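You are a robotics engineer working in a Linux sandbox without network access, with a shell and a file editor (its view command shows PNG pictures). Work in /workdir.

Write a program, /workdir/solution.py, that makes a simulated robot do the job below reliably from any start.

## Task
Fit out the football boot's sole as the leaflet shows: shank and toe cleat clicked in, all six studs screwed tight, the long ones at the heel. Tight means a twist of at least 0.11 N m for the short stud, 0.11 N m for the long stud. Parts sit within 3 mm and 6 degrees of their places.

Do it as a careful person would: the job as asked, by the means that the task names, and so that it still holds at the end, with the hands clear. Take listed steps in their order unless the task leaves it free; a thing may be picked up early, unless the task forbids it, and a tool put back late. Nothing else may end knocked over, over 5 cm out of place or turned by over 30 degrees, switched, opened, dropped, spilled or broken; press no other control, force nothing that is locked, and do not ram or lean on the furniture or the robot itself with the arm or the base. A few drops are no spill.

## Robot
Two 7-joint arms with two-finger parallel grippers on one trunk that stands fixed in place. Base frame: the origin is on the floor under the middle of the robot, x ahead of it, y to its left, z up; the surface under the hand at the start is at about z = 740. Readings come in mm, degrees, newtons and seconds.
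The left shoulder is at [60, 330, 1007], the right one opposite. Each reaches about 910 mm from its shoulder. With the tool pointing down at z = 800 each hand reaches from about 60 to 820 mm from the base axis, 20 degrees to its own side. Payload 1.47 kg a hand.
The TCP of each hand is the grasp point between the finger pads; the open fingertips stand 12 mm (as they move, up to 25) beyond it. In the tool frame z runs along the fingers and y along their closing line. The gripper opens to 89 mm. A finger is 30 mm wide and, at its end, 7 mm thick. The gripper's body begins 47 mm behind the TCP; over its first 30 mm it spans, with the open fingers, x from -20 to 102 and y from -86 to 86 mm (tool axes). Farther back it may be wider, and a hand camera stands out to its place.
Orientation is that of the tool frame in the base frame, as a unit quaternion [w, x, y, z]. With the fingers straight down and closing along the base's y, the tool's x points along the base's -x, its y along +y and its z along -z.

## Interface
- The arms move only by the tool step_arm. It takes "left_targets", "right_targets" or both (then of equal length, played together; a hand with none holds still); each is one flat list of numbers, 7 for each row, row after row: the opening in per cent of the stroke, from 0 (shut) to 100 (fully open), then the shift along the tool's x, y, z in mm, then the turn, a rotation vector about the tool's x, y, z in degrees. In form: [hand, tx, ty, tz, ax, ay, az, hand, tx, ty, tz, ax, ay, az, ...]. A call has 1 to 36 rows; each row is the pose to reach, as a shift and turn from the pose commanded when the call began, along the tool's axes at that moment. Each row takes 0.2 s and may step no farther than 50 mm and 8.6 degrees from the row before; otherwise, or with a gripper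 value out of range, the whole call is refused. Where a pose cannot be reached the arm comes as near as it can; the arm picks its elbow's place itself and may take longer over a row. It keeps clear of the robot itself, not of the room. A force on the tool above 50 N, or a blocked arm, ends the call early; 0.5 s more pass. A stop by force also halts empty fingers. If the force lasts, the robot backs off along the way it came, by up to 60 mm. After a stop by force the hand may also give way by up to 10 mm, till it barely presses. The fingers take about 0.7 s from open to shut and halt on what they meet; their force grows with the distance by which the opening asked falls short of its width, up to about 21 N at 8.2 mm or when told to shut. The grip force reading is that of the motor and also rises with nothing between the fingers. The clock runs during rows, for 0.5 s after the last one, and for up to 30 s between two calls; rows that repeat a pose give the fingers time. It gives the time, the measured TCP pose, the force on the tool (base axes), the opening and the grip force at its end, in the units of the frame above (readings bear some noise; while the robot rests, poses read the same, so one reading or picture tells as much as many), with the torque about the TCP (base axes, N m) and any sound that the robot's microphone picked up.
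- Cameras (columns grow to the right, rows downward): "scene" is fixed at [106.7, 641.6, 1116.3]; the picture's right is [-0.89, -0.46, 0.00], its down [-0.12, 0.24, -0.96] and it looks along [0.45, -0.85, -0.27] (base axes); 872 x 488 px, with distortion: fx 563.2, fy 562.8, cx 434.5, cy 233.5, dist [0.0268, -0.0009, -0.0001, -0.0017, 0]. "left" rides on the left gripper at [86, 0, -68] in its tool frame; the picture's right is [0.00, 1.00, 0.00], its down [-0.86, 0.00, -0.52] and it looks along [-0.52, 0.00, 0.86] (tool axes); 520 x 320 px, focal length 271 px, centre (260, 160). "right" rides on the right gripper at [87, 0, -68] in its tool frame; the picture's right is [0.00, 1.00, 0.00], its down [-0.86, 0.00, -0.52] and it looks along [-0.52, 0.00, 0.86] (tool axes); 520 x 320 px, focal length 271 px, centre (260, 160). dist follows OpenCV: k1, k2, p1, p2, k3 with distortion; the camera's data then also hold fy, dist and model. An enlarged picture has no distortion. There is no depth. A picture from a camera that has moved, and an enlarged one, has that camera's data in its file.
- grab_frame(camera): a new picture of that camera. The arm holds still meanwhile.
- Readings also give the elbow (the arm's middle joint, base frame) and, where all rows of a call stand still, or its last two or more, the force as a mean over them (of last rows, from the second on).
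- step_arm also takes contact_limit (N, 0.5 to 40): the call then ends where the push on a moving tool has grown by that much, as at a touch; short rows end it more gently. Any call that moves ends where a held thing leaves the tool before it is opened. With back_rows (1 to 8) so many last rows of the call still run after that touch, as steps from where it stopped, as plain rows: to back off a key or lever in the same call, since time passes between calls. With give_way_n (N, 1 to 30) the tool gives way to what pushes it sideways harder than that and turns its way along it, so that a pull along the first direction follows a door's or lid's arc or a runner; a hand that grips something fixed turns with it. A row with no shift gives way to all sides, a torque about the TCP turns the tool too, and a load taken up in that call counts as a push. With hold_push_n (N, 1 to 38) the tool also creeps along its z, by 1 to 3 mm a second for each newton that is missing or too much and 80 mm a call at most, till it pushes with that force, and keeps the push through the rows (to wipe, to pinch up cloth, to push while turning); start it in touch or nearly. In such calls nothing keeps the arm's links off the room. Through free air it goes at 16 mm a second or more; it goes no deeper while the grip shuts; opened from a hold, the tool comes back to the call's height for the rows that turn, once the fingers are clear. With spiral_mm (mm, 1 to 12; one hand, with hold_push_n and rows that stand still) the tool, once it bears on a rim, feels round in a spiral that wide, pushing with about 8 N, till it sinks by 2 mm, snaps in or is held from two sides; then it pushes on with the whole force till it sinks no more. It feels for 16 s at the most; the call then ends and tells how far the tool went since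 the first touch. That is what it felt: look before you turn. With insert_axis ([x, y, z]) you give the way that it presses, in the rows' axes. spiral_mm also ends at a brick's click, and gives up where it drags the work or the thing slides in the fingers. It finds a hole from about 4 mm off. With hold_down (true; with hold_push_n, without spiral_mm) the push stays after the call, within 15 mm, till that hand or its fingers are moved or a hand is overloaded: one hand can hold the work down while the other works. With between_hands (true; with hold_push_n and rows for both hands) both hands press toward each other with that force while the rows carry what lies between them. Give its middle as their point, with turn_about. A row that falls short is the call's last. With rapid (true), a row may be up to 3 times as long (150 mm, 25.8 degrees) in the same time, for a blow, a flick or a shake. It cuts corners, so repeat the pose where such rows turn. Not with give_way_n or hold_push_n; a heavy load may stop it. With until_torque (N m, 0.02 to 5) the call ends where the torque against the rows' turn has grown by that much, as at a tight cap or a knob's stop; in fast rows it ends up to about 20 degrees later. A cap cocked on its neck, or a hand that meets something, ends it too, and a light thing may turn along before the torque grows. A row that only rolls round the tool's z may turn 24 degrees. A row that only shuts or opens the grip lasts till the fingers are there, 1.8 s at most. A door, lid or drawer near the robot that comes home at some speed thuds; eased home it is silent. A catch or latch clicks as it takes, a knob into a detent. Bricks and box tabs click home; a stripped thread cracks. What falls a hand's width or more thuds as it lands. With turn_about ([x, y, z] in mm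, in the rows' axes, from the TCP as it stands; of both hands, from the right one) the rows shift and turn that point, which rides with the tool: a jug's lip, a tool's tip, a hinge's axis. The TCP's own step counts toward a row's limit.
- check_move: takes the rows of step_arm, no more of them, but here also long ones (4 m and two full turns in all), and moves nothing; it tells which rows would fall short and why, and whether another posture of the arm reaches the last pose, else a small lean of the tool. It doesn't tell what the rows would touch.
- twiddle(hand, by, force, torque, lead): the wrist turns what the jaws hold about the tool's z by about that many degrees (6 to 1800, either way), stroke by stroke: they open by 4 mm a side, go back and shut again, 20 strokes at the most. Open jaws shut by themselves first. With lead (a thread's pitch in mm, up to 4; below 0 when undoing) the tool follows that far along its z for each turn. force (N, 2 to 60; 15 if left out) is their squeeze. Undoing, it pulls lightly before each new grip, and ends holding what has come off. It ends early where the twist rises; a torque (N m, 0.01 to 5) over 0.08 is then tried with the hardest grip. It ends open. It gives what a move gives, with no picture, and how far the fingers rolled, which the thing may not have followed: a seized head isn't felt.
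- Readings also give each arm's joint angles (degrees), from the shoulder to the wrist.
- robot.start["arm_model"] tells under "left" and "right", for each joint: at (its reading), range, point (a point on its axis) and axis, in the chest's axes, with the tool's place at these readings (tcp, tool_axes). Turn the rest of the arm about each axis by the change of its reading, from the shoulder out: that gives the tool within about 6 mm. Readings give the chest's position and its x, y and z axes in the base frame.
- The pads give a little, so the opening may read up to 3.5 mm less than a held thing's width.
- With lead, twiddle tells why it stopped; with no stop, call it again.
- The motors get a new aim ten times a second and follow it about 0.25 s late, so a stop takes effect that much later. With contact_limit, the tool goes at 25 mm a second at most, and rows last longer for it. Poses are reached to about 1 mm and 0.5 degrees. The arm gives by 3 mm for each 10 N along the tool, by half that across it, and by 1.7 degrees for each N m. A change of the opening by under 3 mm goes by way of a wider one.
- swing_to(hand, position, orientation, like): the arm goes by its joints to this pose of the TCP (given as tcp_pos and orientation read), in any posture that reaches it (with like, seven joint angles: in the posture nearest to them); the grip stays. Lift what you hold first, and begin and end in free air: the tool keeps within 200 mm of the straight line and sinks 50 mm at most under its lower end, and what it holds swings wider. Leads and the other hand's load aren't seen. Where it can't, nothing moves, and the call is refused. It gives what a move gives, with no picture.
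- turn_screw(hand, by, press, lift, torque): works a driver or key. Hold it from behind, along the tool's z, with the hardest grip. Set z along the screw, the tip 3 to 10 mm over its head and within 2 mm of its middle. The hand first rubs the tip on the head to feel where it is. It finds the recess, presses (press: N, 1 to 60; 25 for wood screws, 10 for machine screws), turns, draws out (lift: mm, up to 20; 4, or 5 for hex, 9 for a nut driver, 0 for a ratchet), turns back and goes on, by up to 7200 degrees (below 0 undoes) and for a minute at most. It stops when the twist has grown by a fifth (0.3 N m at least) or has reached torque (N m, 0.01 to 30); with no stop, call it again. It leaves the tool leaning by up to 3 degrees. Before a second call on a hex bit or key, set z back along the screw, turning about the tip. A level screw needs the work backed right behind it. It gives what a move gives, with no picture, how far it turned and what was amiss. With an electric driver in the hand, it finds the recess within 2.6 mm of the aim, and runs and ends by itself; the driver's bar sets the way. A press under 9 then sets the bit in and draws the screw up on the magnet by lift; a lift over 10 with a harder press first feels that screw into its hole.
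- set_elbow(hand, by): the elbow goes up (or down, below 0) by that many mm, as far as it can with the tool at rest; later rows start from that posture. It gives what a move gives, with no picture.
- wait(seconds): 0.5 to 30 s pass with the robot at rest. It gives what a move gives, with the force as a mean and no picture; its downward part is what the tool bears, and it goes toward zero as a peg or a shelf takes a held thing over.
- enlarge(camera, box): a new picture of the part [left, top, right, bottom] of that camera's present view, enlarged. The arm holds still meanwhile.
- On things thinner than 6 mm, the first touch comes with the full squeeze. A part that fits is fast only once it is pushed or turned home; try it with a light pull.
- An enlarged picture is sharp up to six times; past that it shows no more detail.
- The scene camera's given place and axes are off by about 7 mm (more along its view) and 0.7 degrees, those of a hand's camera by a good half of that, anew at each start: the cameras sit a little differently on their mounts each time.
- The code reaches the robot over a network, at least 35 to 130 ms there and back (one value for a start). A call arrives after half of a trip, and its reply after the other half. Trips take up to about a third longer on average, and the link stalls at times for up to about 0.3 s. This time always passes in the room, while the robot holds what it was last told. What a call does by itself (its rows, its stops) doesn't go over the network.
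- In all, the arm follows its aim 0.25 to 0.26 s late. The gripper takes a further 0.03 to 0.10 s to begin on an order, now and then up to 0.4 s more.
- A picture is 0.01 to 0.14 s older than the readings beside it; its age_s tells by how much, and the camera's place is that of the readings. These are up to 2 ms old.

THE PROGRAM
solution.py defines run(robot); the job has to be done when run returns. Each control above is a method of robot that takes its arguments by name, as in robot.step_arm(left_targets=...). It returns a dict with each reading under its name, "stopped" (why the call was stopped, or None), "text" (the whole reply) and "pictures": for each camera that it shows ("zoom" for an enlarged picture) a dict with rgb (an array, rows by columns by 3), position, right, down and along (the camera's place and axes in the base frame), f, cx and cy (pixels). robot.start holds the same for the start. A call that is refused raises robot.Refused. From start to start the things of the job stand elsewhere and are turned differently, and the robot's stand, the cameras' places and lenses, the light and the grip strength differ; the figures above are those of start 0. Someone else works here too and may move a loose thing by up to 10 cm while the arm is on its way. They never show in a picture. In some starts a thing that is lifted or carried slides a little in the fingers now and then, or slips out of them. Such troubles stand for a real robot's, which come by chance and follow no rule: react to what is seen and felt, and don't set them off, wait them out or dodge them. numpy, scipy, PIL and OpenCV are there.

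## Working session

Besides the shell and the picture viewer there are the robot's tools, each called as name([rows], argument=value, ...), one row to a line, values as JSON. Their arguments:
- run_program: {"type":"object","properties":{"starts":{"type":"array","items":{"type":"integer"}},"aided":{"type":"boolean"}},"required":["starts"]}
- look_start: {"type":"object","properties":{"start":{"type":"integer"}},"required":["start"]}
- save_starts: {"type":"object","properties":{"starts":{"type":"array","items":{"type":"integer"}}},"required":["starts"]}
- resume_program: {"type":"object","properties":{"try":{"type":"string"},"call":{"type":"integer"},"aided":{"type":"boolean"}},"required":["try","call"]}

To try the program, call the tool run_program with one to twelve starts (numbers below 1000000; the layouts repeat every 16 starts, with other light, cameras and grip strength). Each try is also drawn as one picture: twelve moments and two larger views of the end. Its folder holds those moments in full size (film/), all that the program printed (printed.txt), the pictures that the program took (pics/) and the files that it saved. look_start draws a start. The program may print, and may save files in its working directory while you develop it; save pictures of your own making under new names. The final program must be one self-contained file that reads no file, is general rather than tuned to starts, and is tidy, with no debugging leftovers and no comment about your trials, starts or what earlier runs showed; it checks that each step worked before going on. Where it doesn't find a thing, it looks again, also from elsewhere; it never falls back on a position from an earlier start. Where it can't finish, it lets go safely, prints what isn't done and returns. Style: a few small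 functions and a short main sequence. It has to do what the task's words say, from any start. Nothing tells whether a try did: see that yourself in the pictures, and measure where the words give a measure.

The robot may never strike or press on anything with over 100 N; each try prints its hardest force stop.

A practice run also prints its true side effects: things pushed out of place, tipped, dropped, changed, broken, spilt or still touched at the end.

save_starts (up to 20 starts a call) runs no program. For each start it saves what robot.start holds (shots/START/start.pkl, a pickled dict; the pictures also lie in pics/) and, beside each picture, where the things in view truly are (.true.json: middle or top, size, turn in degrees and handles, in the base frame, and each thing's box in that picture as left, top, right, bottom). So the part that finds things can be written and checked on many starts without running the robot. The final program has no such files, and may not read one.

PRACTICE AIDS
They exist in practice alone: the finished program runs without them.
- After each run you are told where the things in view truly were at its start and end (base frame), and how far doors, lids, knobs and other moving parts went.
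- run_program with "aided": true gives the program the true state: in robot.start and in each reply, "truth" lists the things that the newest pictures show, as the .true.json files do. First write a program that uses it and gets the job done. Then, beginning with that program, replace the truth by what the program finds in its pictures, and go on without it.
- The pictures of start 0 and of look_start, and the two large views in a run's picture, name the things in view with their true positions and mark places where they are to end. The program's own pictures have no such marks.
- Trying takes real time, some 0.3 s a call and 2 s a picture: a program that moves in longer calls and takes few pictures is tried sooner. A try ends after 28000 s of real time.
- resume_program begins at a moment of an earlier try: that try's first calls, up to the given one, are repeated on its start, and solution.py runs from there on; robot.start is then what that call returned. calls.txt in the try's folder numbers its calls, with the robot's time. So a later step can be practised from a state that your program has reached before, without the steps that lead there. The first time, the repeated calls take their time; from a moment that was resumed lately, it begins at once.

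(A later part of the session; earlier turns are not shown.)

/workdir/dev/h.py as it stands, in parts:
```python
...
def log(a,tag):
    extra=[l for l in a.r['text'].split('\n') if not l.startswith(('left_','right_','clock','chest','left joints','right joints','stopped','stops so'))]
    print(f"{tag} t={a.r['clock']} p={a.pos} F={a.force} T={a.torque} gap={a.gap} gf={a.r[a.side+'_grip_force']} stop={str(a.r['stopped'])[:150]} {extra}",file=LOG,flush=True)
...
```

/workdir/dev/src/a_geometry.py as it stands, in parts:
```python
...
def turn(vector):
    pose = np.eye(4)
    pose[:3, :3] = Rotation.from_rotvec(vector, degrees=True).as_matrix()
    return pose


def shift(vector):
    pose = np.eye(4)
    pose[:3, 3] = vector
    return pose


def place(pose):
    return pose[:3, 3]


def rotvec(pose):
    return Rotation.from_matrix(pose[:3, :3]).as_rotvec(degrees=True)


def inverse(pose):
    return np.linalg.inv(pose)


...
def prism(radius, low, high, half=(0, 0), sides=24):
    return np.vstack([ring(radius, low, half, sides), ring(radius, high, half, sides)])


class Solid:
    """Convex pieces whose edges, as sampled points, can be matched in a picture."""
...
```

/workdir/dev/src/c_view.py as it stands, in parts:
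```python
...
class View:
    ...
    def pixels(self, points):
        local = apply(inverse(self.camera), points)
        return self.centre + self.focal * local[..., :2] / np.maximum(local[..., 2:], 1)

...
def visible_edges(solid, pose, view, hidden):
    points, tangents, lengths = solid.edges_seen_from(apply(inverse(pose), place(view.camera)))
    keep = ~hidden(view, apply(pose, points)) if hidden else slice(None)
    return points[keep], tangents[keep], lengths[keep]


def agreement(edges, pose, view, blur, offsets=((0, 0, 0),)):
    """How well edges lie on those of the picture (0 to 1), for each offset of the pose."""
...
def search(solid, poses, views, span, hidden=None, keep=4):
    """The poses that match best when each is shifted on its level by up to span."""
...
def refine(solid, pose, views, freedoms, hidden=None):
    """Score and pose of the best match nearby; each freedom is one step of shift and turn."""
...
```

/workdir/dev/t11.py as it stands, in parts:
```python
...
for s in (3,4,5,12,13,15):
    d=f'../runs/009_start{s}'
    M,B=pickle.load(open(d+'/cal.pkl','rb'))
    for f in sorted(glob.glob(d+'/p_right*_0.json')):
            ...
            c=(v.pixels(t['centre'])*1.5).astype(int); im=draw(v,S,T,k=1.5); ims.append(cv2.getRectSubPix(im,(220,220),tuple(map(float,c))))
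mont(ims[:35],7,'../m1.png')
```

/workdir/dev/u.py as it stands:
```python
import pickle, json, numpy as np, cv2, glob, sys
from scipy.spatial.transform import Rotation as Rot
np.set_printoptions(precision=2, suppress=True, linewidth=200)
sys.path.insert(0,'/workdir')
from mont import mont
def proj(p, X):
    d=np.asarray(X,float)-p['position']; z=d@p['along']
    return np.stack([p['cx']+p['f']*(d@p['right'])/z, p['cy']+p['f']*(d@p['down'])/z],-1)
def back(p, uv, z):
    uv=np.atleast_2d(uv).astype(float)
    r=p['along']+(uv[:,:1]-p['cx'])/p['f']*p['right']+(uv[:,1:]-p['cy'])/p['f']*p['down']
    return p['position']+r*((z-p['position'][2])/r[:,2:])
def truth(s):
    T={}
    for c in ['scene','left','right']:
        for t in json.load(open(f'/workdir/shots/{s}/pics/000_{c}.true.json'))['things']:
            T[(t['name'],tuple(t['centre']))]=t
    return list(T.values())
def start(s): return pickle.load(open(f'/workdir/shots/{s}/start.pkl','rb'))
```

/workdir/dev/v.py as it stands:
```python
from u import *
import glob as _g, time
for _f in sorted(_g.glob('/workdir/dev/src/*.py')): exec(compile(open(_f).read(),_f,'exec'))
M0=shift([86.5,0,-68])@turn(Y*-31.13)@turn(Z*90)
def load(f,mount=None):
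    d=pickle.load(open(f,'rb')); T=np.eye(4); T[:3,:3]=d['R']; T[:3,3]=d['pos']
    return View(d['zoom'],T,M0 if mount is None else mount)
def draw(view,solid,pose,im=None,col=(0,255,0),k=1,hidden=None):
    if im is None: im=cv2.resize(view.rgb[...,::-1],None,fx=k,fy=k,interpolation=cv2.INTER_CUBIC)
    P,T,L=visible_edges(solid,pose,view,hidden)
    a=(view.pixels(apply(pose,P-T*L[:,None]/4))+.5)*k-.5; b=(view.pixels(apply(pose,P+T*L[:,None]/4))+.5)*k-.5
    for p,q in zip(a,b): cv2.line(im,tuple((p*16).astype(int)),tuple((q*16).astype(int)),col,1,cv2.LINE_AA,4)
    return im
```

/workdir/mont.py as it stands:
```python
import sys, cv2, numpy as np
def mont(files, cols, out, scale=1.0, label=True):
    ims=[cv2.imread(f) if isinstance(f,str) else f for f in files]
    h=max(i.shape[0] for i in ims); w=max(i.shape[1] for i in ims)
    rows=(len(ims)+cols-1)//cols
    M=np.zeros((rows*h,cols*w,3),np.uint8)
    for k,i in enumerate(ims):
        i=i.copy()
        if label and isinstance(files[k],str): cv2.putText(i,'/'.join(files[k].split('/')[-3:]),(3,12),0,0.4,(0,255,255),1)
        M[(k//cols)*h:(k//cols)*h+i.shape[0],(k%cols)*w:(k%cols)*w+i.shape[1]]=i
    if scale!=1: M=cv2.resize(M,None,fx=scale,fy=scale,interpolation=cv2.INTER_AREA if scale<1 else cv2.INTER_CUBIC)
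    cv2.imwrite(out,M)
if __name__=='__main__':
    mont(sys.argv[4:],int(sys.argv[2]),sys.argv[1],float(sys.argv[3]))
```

View /workdir/m1.png

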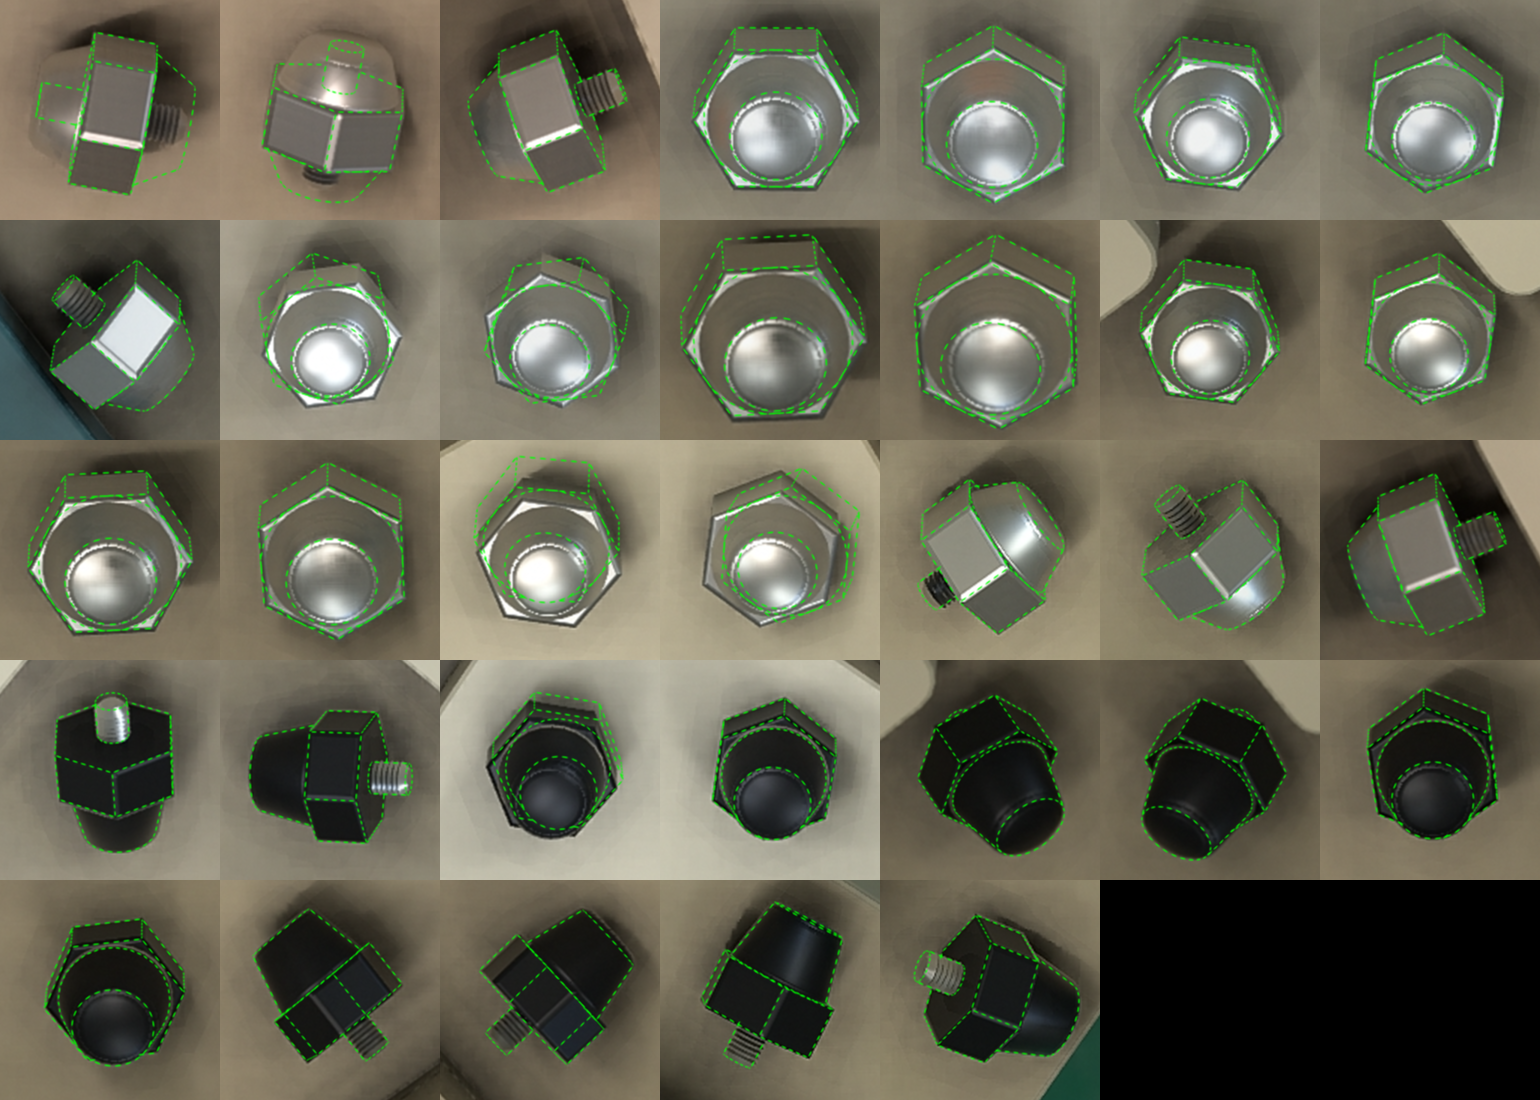

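```bash
cd /workdir; python3 mont.py m1.png 4 0.75 runs/009_start4/p_left?_0.png runs/009_start13/p_left?_0.png; ls runs/006_start8/*.png runs/007_start8/*.png runs/008_start8/*.png | tr '\n' ' '; python3 mont.py m2.png 3 1 runs/006_start8/{shank,cleat,rail,bridge}_0.png runs/006_start8/{shank,cleat}_1.png; cd dev; python3 - <<'E'
from u import *
BO={0:(593,-121),1:(443,29),2:(593,-71),3:(493,-21),4:(493,-121),5:(543,29),6:(443,29),7:(643,-21),8:(443,29),9:(543,-71),10:(443,29),11:(593,-21),12:(493,29),13:(493,-71),14:(543,-121),15:(443,-71)}
for s in range(16):
    for t in truth(s):
        if t['name']=='leaflet': print(s,np.array(t['centre'][:2])-BO[s],t['yaw'],t['size'])
E
```

```text
runs/006_start8/bridge_0.png runs/006_start8/bridge_2.png runs/006_start8/cleat_0.png runs/006_start8/cleat_1.png runs/006_start8/cleat_2.png runs/006_start8/film.png runs/006_start8/rail_0.png runs/006_start8/rail_2.png runs/006_start8/shank_0.png runs/006_start8/shank_1.png runs/006_start8/shank_2.png runs/006_start8/stud_0.png runs/006_start8/stud_1.png runs/006_start8/stud_1s.png runs/006_start8/stud_t0.png runs/006_start8/stud_t1.png runs/006_start8/stud_t2.png runs/006_start8/stud_t3.png runs/006_start8/stud_t4.png runs/007_start8/film.png runs/007_start8/stud_0.png runs/007_start8/stud_1.png runs/007_start8/stud_1s.png runs/007_start8/stud_t0.png runs/007_start8/stud_t1.png runs/007_start8/stud_t2.png runs/007_start8/stud_t3.png runs/007_start8/stud_t4.png runs/007_start8/stud_t5.png runs/008_start8/film.png runs/008_start8/stud_1.png runs/008_start8/stud_2.png runs/008_start8/stud_3.png runs/008_start8/stud_t0.png runs/008_start8/stud_t1.png 8 [287.  -8.] -90.0 [420.0, 193.0, 265.0]
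15 [298.  33.] -87.0 [420.0, 193.0, 265.0]
```

View /workdir/m1.png

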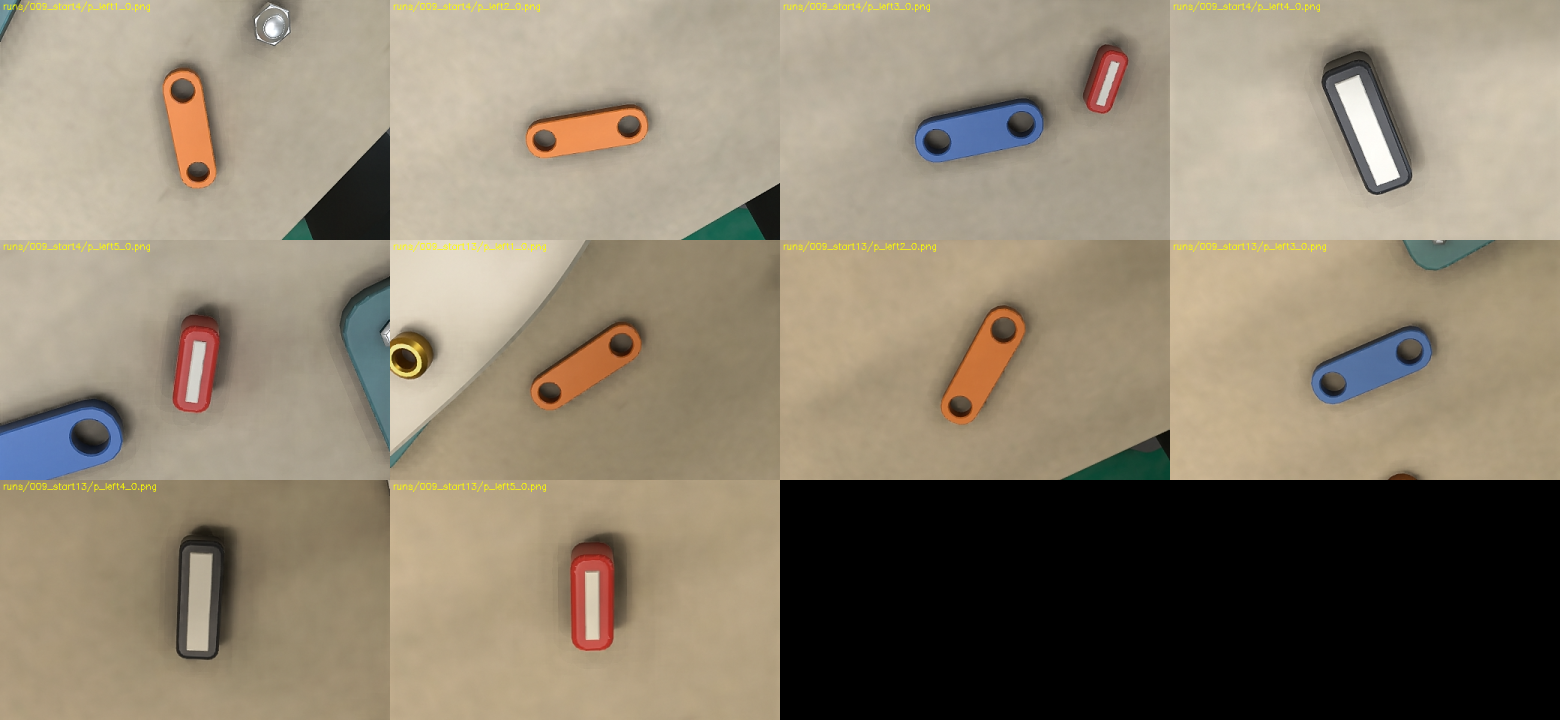

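View /workdir/m2.png

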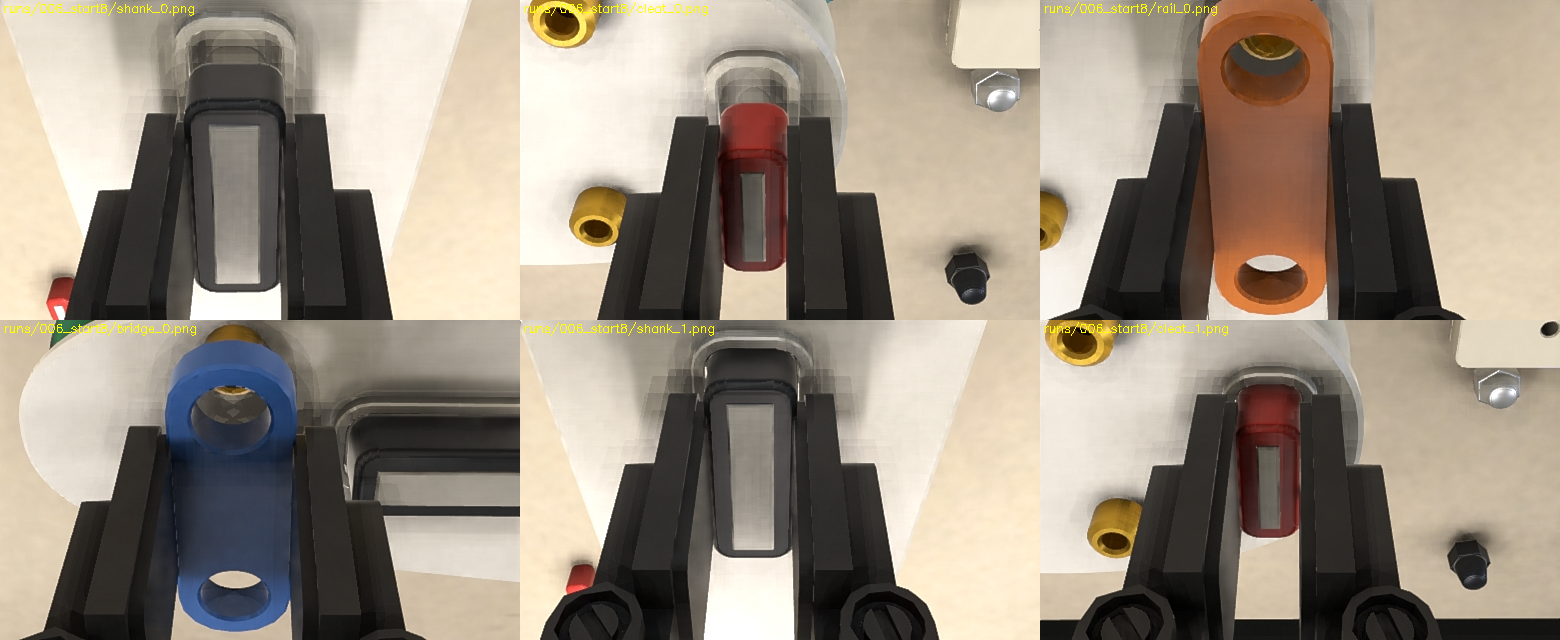

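```bash
cd /workdir/dev; cat > t12.py <<'E'
from v import *
def plate(p):
    hl,r,rh,h,hh=p
    return Solid(prism(r,0,h,(hl,0)),*[prism(rh,h,h+.05)+[s*hh,0,0] for s in (-1,1)])
def block(p):
    L,W,r,h,sl,sw=p
    return Solid(prism(r,0,h,(L-r,W-r)),prism(.01,h,h+.05,(sl,sw),sides=8))
K={'rail':(plate,np.array([24,10.5,7,8,24.])),'bridge':(plate,np.array([20.5,10.5,7,8,20.5])),'shank':(block,np.array([22,8,4,12,18,4.])),'cleat':(block,np.array([14,6,4,13.6,10,2.]))}
ims=[]
F=np.eye(6)[[0,1,5]]*[1,1,1,1,1,3]
for kind,(mk,p) in K.items():
    items=[];S=mk(p)
    for s in (3,4,5,7,12,13,14,15):
        d=f'../runs/009_start{s}'
        M,B=pickle.load(open(d+'/cal.pkl','rb'))
        for f in sorted(glob.glob(d+'/p_left*_0.json')):
            t=json.load(open(f))
            if kind not in t['name']: continue
            V=[load(f.replace('.json','.pkl'),M[0])]
            T=shift([*t['centre'][:2],740])@turn(Z*(t['yaw']+90*(kind=='cleat')))
            sc,T2=refine(S,search(S,[T],V,3)[0],V,F)
            if sc>.25: items.append([V,T2,T])
            else: print('low',s,kind,sc)
    for it in range(3):
        def sc(q):
            S=mk(q); return np.mean([agreement(visible_edges(S,T,v,None),T,v,.2) for V,T,t in items for v in V])
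        for i in range(len(p)):
            ds=np.arange(-.8,.81,.1); v=[sc(p+np.eye(len(p))[i]*d) for d in ds]; p=p+np.eye(len(p))[i]*ds[np.argmax(v)]
        S=mk(p)
        for o in items: o[1]=refine(S,o[1],o[0],F)[1]
    print(kind,p,sc(p))
    E=np.array([[*(place(T)-place(t))[:2],rotvec(T@inverse(t))[2]] for V,T,t in items]); print(len(E),E.mean(0),E.std(0),abs(E).max(0))
    for V,T,t in items[:4]:
        v=V[0]; c=(v.pixels(place(T))*1.5).astype(int); im=draw(v,S,T,k=1.5); ims.append(cv2.getRectSubPix(im,(340,280),tuple(map(float,c))))
mont(ims,4,'../m1.png')
E
python3 t12.py
cat > t13.py <<'E'
from v import *
def ortho(v,B,z,box,k):
    xs=np.arange(box[0],box[1],1/k); ys=np.arange(box[2],box[3],1/k)
    G=np.stack(np.broadcast_arrays(xs[:,None],ys[None,:],0.),-1)+[B[0,3],B[1,3],z]
    uv=v.pixels(G).astype(np.float32)
    im=cv2.remap(v.rgb[...,::-1].copy(),uv[...,0],uv[...,1],cv2.INTER_CUBIC)
    for x in range(-400,400,20):
        cv2.line(im,(0,int((x-box[0])*k)),(8 if x%100 else 20,int((x-box[0])*k)),(0,0,255)); cv2.line(im,(int((x-box[2])*k),0),(int((x-box[2])*k),8 if x%100 else 20),(0,0,255))
    return im
d='../runs/009_start4'; M,B=pickle.load(open(d+'/cal.pkl','rb'))
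# fixtures by model fit
def fit(mk,p,items,steps):
    for it in range(4):
        def sc(q):
            S=mk(q); return np.mean([agreement(visible_edges(S,T,v,None),T,v,.7) for v,T in items])
        for i in range(len(p)):
            ds=np.arange(-1,1.01,.125)*steps[i]/(1+it); v=[sc(p+np.eye(len(p))[i]*d) for d in ds]; p=p+np.eye(len(p))[i]*ds[np.argmax(v)]
        print(p,sc(p))
    return p
def boxm(p):
    x0,x1,y0,y1,h,r=p
    return Solid(prism(r,0,h,((x1-x0)/2-r,(y1-y0)/2-r))+[(x0+x1)/2,(y0+y1)/2,0])
items=[]
for s in (4,12,13,14):
    d=f'../runs/009_start{s}'; M,B=pickle.load(open(d+'/cal.pkl','rb'))
    for n,m in [('o_left',0),('s_left3',0),('s_left0',0),('s_right0',1),('s_right1',1),('s_right2',1),('s_right3',1)]:
        items.append((load(f'{d}/{n}.pkl',M[m]),shift([B[0,3],B[1,3],740])))
pr=fit(boxm,np.array([-68,12,-280,-128,16,6.]),items,[8,8,8,8,5,3])
pb=fit(boxm,np.array([-52,52,-85,155,10,10.]),items,[8,8,8,8,5,3])
ims=[]
for v,T in items[:6]:
    im=draw(v,boxm(pr),T,k=1.5); ims.append(draw(v,boxm(pb),T,im,k=1.5))
mont(ims,2,'../m2.png')
for s in (3,4,5,7,12,13,14,15):
    T=pickle.load(open(f'../runs/009_start{s}/truth.pkl','rb'))
    for t in T['things']:
        if t['name']=='leaflet': print(s,np.array(t['centre'])-T['B'],t['yaw'])
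E
python3 t13.py
```

```text
rail [24.2 10.6  6.2  7.1 24. ] 0.7818247873213882
16 [-0.42  0.1   0.03] [0.43 0.29 0.41] [1.29 0.55 0.69]
bridge [20.8 10.5  6.2  7.2 20.5] 0.8003159408472622
8 [-0.39  0.26  0.17] [0.42 0.17 0.43] [1.33 0.5  0.76]
shank [21.7  7.2  2.9 12.  18.   4. ] 0.6106115109647388
8 [-0.47  0.04  0.33] [0.38 0.4  0.33] [1.17 0.69 0.88]
cleat [13.8  5.9  4.  13.3 10.   2. ] 0.6714648122846211
8 [-0.46 -0.18  0.08] [0.23 0.32 0.39] [0.95 0.6  0.67]
[ -70.     14.   -284.   -124.     15.38    6.75] 0.46229715149476663
[ -70.     14.   -284.5  -124.     15.69    6.56] 0.46339872755723094
[ -70.     14.33 -284.17 -124.     15.69    7.31] 0.46437932585544556
[ -70.     14.08 -284.17 -124.     15.69    6.56] 0.46469947294116926
[-48.    52.   -83.   163.     8.75  10.75] 0.40836279805786385
[-48.    51.5  -84.   165.5    8.44  12.25] 0.4429816461933526
[-47.67  51.5  -84.   165.83   8.23  13.  ] 0.445068777887748
[-47.67  51.5  -84.   165.83   8.23  13.  ] 0.445068777887748
3 [315. 112.  -3.] -86.0
4 [306.  23.  -3.] -88.0
5 [262. -76.  -3.] -93.0
7 [286. 168.  -3.] -93.0
12 [302. -57.  -3.] -94.0
13 [226. -91.  -3.] -89.0
14 [309. 158.  -3.] -85.0
15 [298.  33.  -3.] -87.0
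```

View /workdir/m1.png

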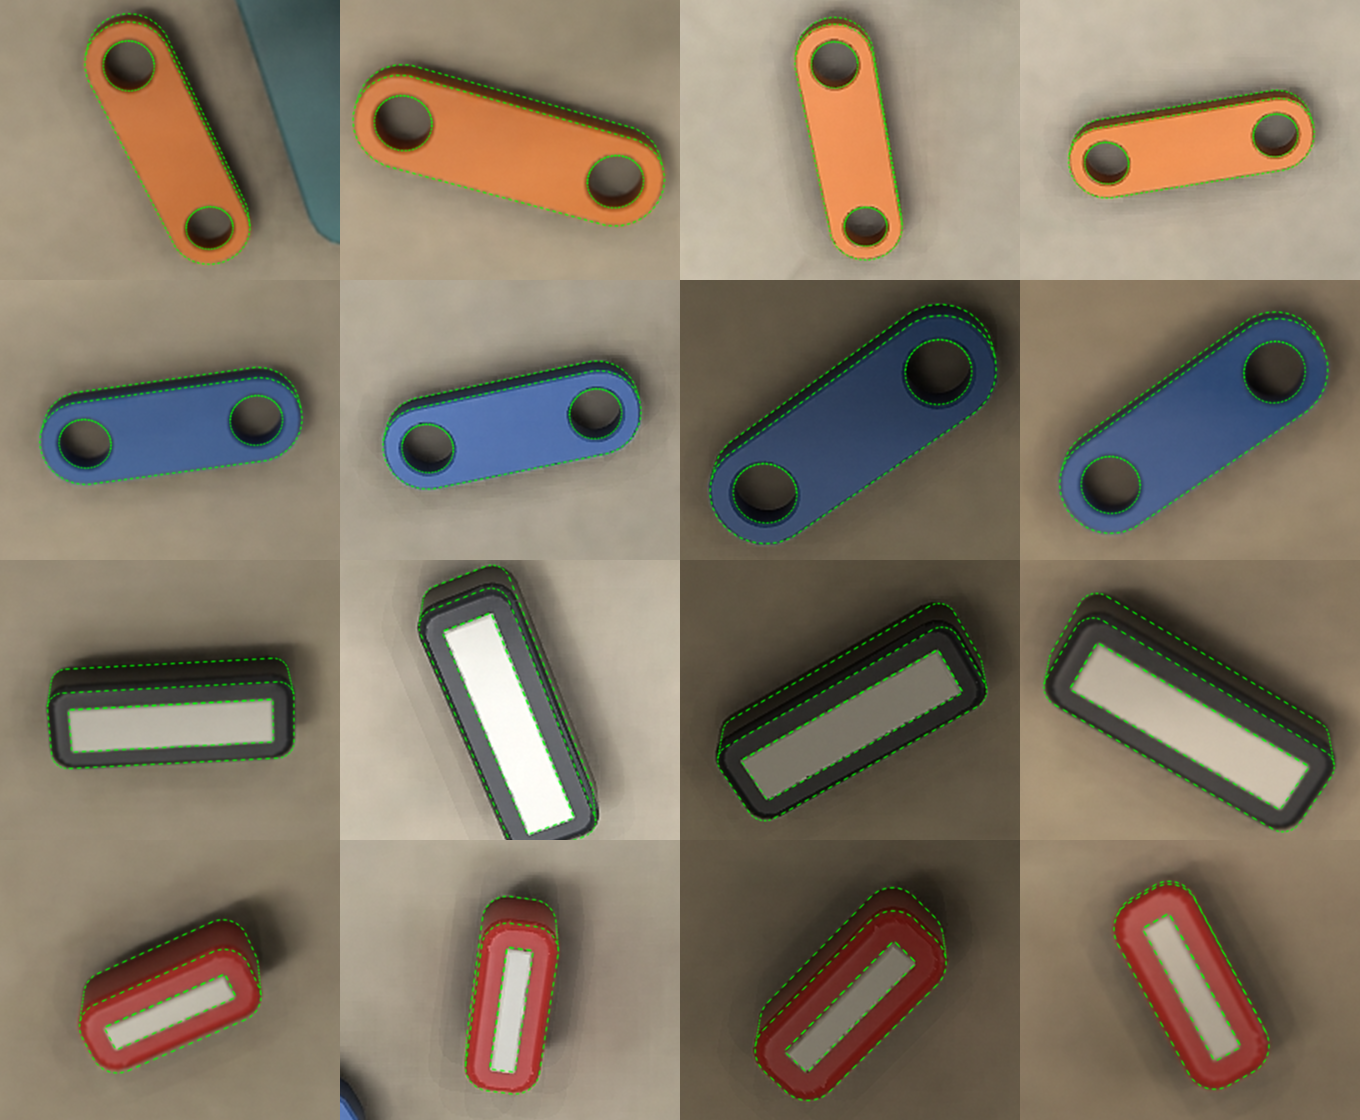

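View /workdir/m2.png

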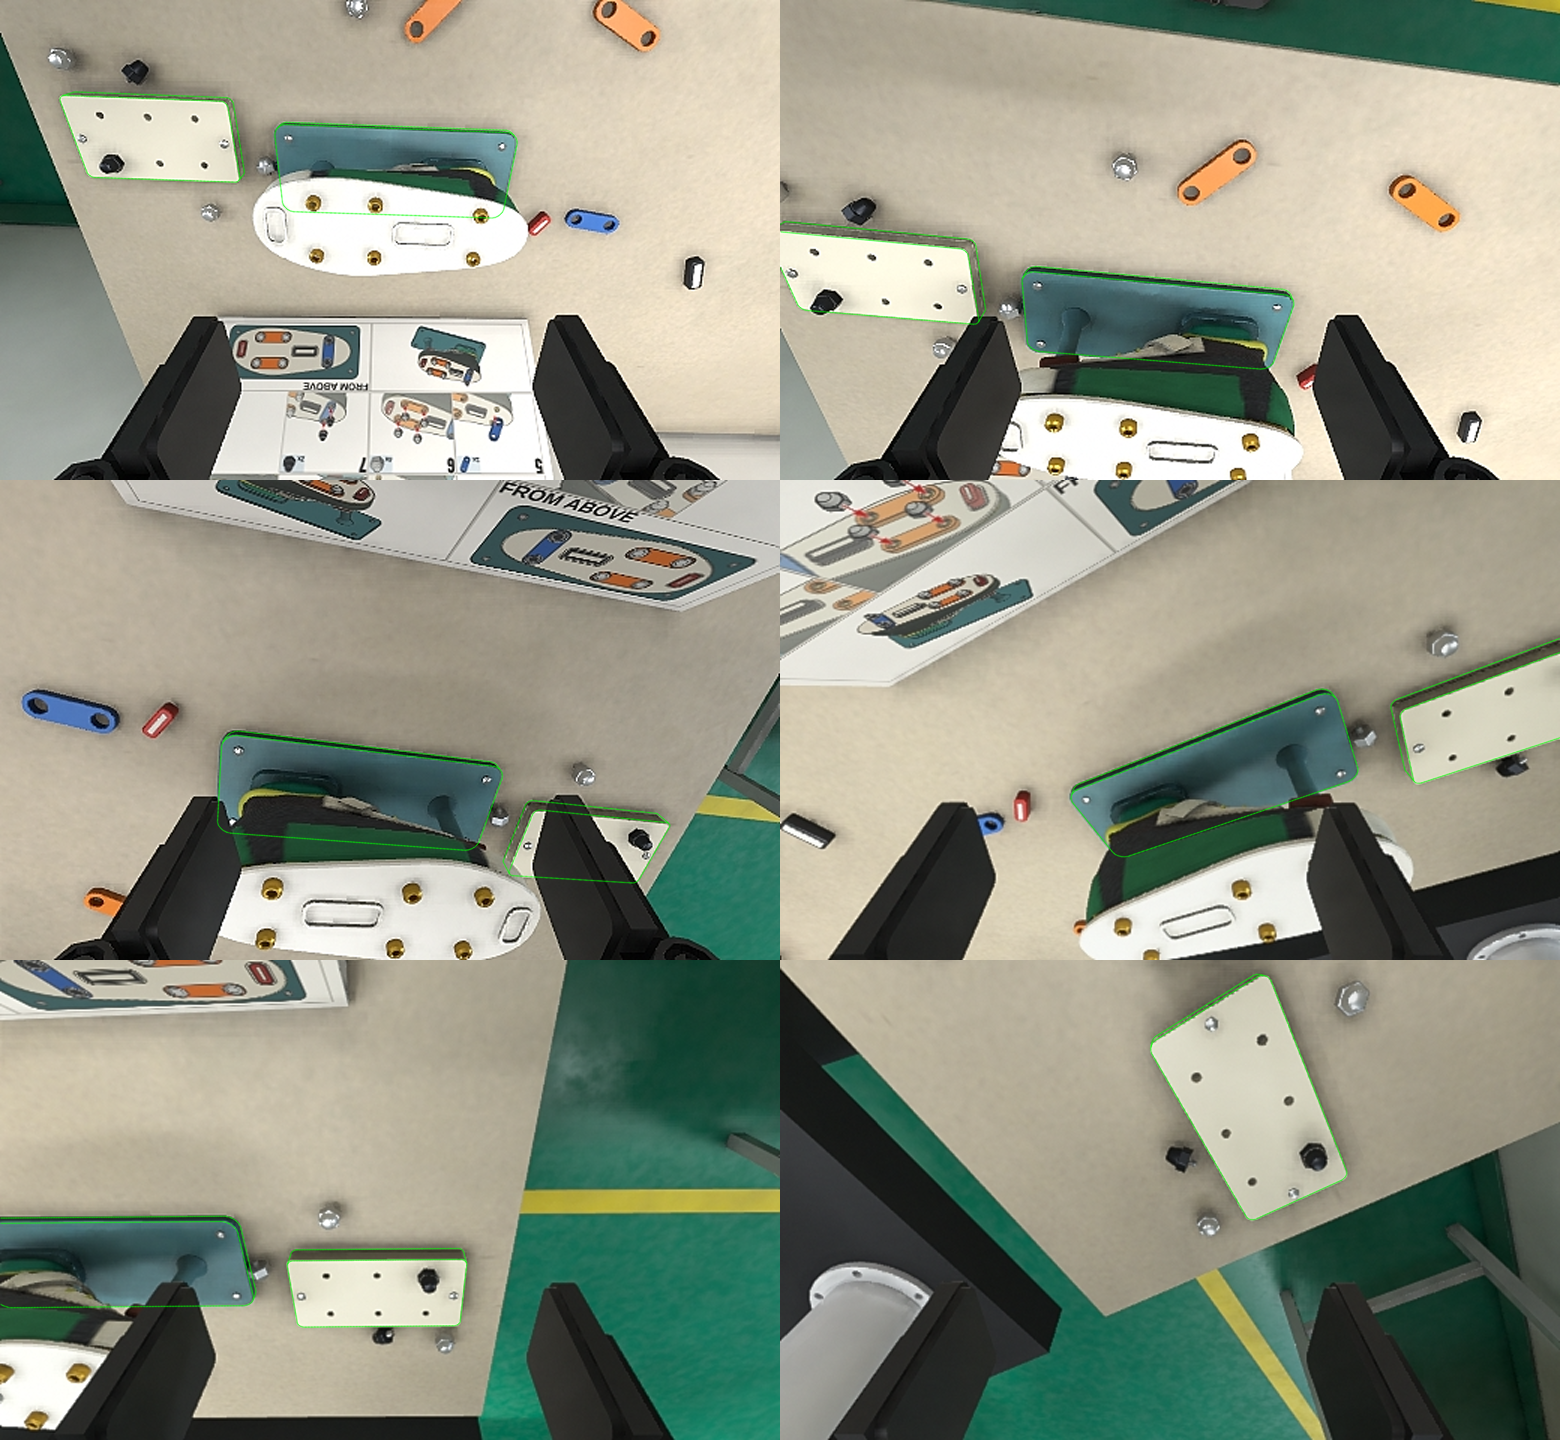

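```bash
cd /workdir
cd dev; cat > t14.py <<'E'
from v import *
rows={}
for s in (3,4,5,7,12,13,14,15):
    d=f'../runs/009_start{s}'; M,B=pickle.load(open(d+'/cal.pkl','rb')); T=pickle.load(open(d+'/truth.pkl','rb'))
    b=np.array([B[0,3],B[1,3],740])
    for si,side in enumerate(['left','right']):
        out=[]
        for n in ['o_'+side]+[f's_{side}{k}' for k in range(4)]:
            v=load(f'{d}/{n}.pkl',M[si]); L=np.log(cv2.GaussianBlur(v.rgb.astype(np.float32),(0,0),1)+8)
            def at(P):
                uv=v.pixels(np.atleast_2d(P)).round().astype(int); ok=(uv[:,0]>3)&(uv[:,0]<517)&(uv[:,1]>3)&(uv[:,1]<200)
                c=L[uv[ok,1],uv[ok,0]]; return np.c_[c[:,0]-c[:,1],c[:,2]-c[:,1],c.mean(1)]
            G=np.array([[x,y,0] for x in range(-150,120,10) for y in range(-280,300,10) if abs(x)>80])+b
            c=at(G); ref=np.median(c,0); out.append(ref)
            rows.setdefault('table',[]).extend(c-ref)
            for t in T['things']:
                if t['name']=='leaflet':
                    P=np.array(t['centre'])+[-96+15,0,-133+20]+np.outer(np.arange(-180,180,20),[0,1,0]); 
                else: P=np.array(t['centre'])+[[0,0,3],[3,3,3],[-3,3,3],[3,-3,3],[-3,-3,3]]
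                c=at(P)
                if len(c): rows.setdefault(t['name'],[]).append(np.median(c,0)-ref)
            for nm,P in (('rack',[[-28,-180,16],[-28,-230,16]]),('base',[[-40,0,8],[44,0,8]]),('sole',[[0,0,133],[0,130,133]])):
                c=at(b+P)
                if len(c): rows.setdefault(nm,[]).append(np.median(c,0)-ref)
        print(s,side,np.array(out)[:,0],np.array(out)[:,1],np.exp(np.array(out)[:,2]).round())
for k,v in rows.items(): print(k,len(v),*np.percentile(v,[10,25,50,75,90],axis=0).T)
E
python3 t14.py; cd ..; ls runs/009_start4/film; python3 mont.py m1.png 2 1 runs/009_start4/film/*0[2-5]*.png
```

```text
3 left [0.07 0.08 0.08 0.08 0.07] [-0.15 -0.16 -0.17 -0.15 -0.15] [145. 132. 142. 165. 149.]
3 right [0.13 0.13 0.13 0.13 0.13] [-0.17 -0.17 -0.17 -0.17 -0.17] [177. 184. 195. 176. 215.]
4 left [0.05 0.05 0.05 0.05 0.05] [-0.11 -0.11 -0.11 -0.11 -0.11] [186. 161. 177. 197. 204.]
4 right [0.04 0.04 0.04 0.04 0.04] [-0.12 -0.12 -0.12 -0.12 -0.12] [177. 168. 182. 166. 188.]
5 left [0.1 0.1 0.1 0.1 0.1] [-0.21 -0.21 -0.21 -0.21 -0.21] [103.  93.  91. 110.  96.]
5 right [0.07 0.09 0.08 0.08 0.08] [-0.2  -0.21 -0.21 -0.21 -0.2 ] [145. 131. 137. 130. 159.]
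7 left [0.1  0.11 0.11 0.11 0.1 ] [-0.19 -0.19 -0.2  -0.19 -0.19] [164. 150. 153. 166. 161.]
7 right [0.08 0.09 0.09 0.08 0.09] [-0.18 -0.18 -0.18 -0.18 -0.18] [151. 152. 151. 136. 159.]
12 left [0.09 0.09 0.1  0.09 0.08] [-0.2  -0.21 -0.21 -0.2  -0.2 ] [153. 135. 145. 157. 138.]
12 right [0.08 0.09 0.08 0.08 0.08] [-0.19 -0.2  -0.2  -0.2  -0.2 ] [155. 150. 167. 142. 157.]
13 left [0.09 0.1  0.1  0.1  0.1 ] [-0.19 -0.2  -0.2  -0.19 -0.19] [174. 155. 183. 190. 170.]
13 right [0.06 0.07 0.07 0.06 0.07] [-0.19 -0.2  -0.19 -0.19 -0.19] [179. 181. 180. 180. 193.]
14 left [0.23 0.24 0.24 0.23 0.23] [-0.28 -0.29 -0.28 -0.27 -0.27] [142. 125. 145. 166. 169.]
14 right [0.1 0.1 0.1 0.1 0.1] [-0.2  -0.21 -0.2  -0.21 -0.2 ] [166. 150. 163. 153. 193.]
15 left [0.07 0.07 0.08 0.08 0.07] [-0.14 -0.14 -0.14 -0.14 -0.14] [156. 167. 164. 187. 174.]
15 right [0.1  0.11 0.11 0.1  0.11] [-0.17 -0.17 -0.17 -0.17 -0.17] [188. 179. 165. 174. 177.]
table 20473 [-0.01 -0.    0.    0.    0.01] [-0.01 -0.01  0.    0.01  0.02] [-0.14 -0.07  0.    0.08  0.17]
forefoot rail 63 [0.16 0.32 0.4  0.44 0.47] [-0.64 -0.57 -0.43 -0.32 -0.12] [-0.28 -0.24 -0.14 -0.07  0.04]
heel bridge 44 [-0.52 -0.51 -0.47 -0.38 -0.29] [0.47 0.53 0.56 0.58 0.6 ] [-0.32 -0.27 -0.23 -0.15 -0.06]
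arch shank 33 [-0.08 -0.06 -0.06 -0.05 -0.05] [0.09 0.09 0.1  0.11 0.13] [0.08 0.19 0.3  0.38 0.43]
toe cleat 36 [0.1  0.19 0.25 0.32 0.39] [0.07 0.08 0.08 0.09 0.1 ] [-0.2  -0.09  0.01  0.13  0.25]
short stud 135 [-0.08 -0.07 -0.07 -0.06 -0.05] [0.09 0.1  0.12 0.13 0.14] [-0.25 -0.17 -0.08  0.01  0.09]
long stud 60 [-0.09 -0.08 -0.07 -0.06 -0.05] [0.1  0.11 0.13 0.14 0.17] [-1.77 -1.59 -1.41 -1.29 -1.19]
rack 37 [-0.04 -0.04 -0.03 -0.03 -0.03] [0.02 0.02 0.03 0.04 0.04] [0.14 0.17 0.21 0.24 0.27]
base 64 [-0.46 -0.42 -0.39 -0.22 -0.2 ] [0.12 0.13 0.15 0.16 0.17] [-0.67 -0.6  -0.55 -0.36 -0.02]
sole 16 [-0.08 -0.07 -0.05 -0.05 -0.04] [0.08 0.08 0.09 0.11 0.13] [0.33 0.35 0.36 0.39 0.4 ]
leaflet 40 [-0.1  -0.06 -0.05 -0.04 -0.03] [0.04 0.06 0.08 0.09 0.1 ] [-0.45 -0.35 -0.14  0.09  0.17]
00_0s.png
01_14s.png
02_25s.png
03_37s.png
04_50s.png
05_62s.png
06_75s.png
07_87s.png
08_102s.png
09_117s.png
10_131s.png
11_138s.png
```

```bash
cd /workdir; python3 mont.py m1.png 2 1 runs/009_start4/film/0[1367]_*.png
```

```text
(no output)
```

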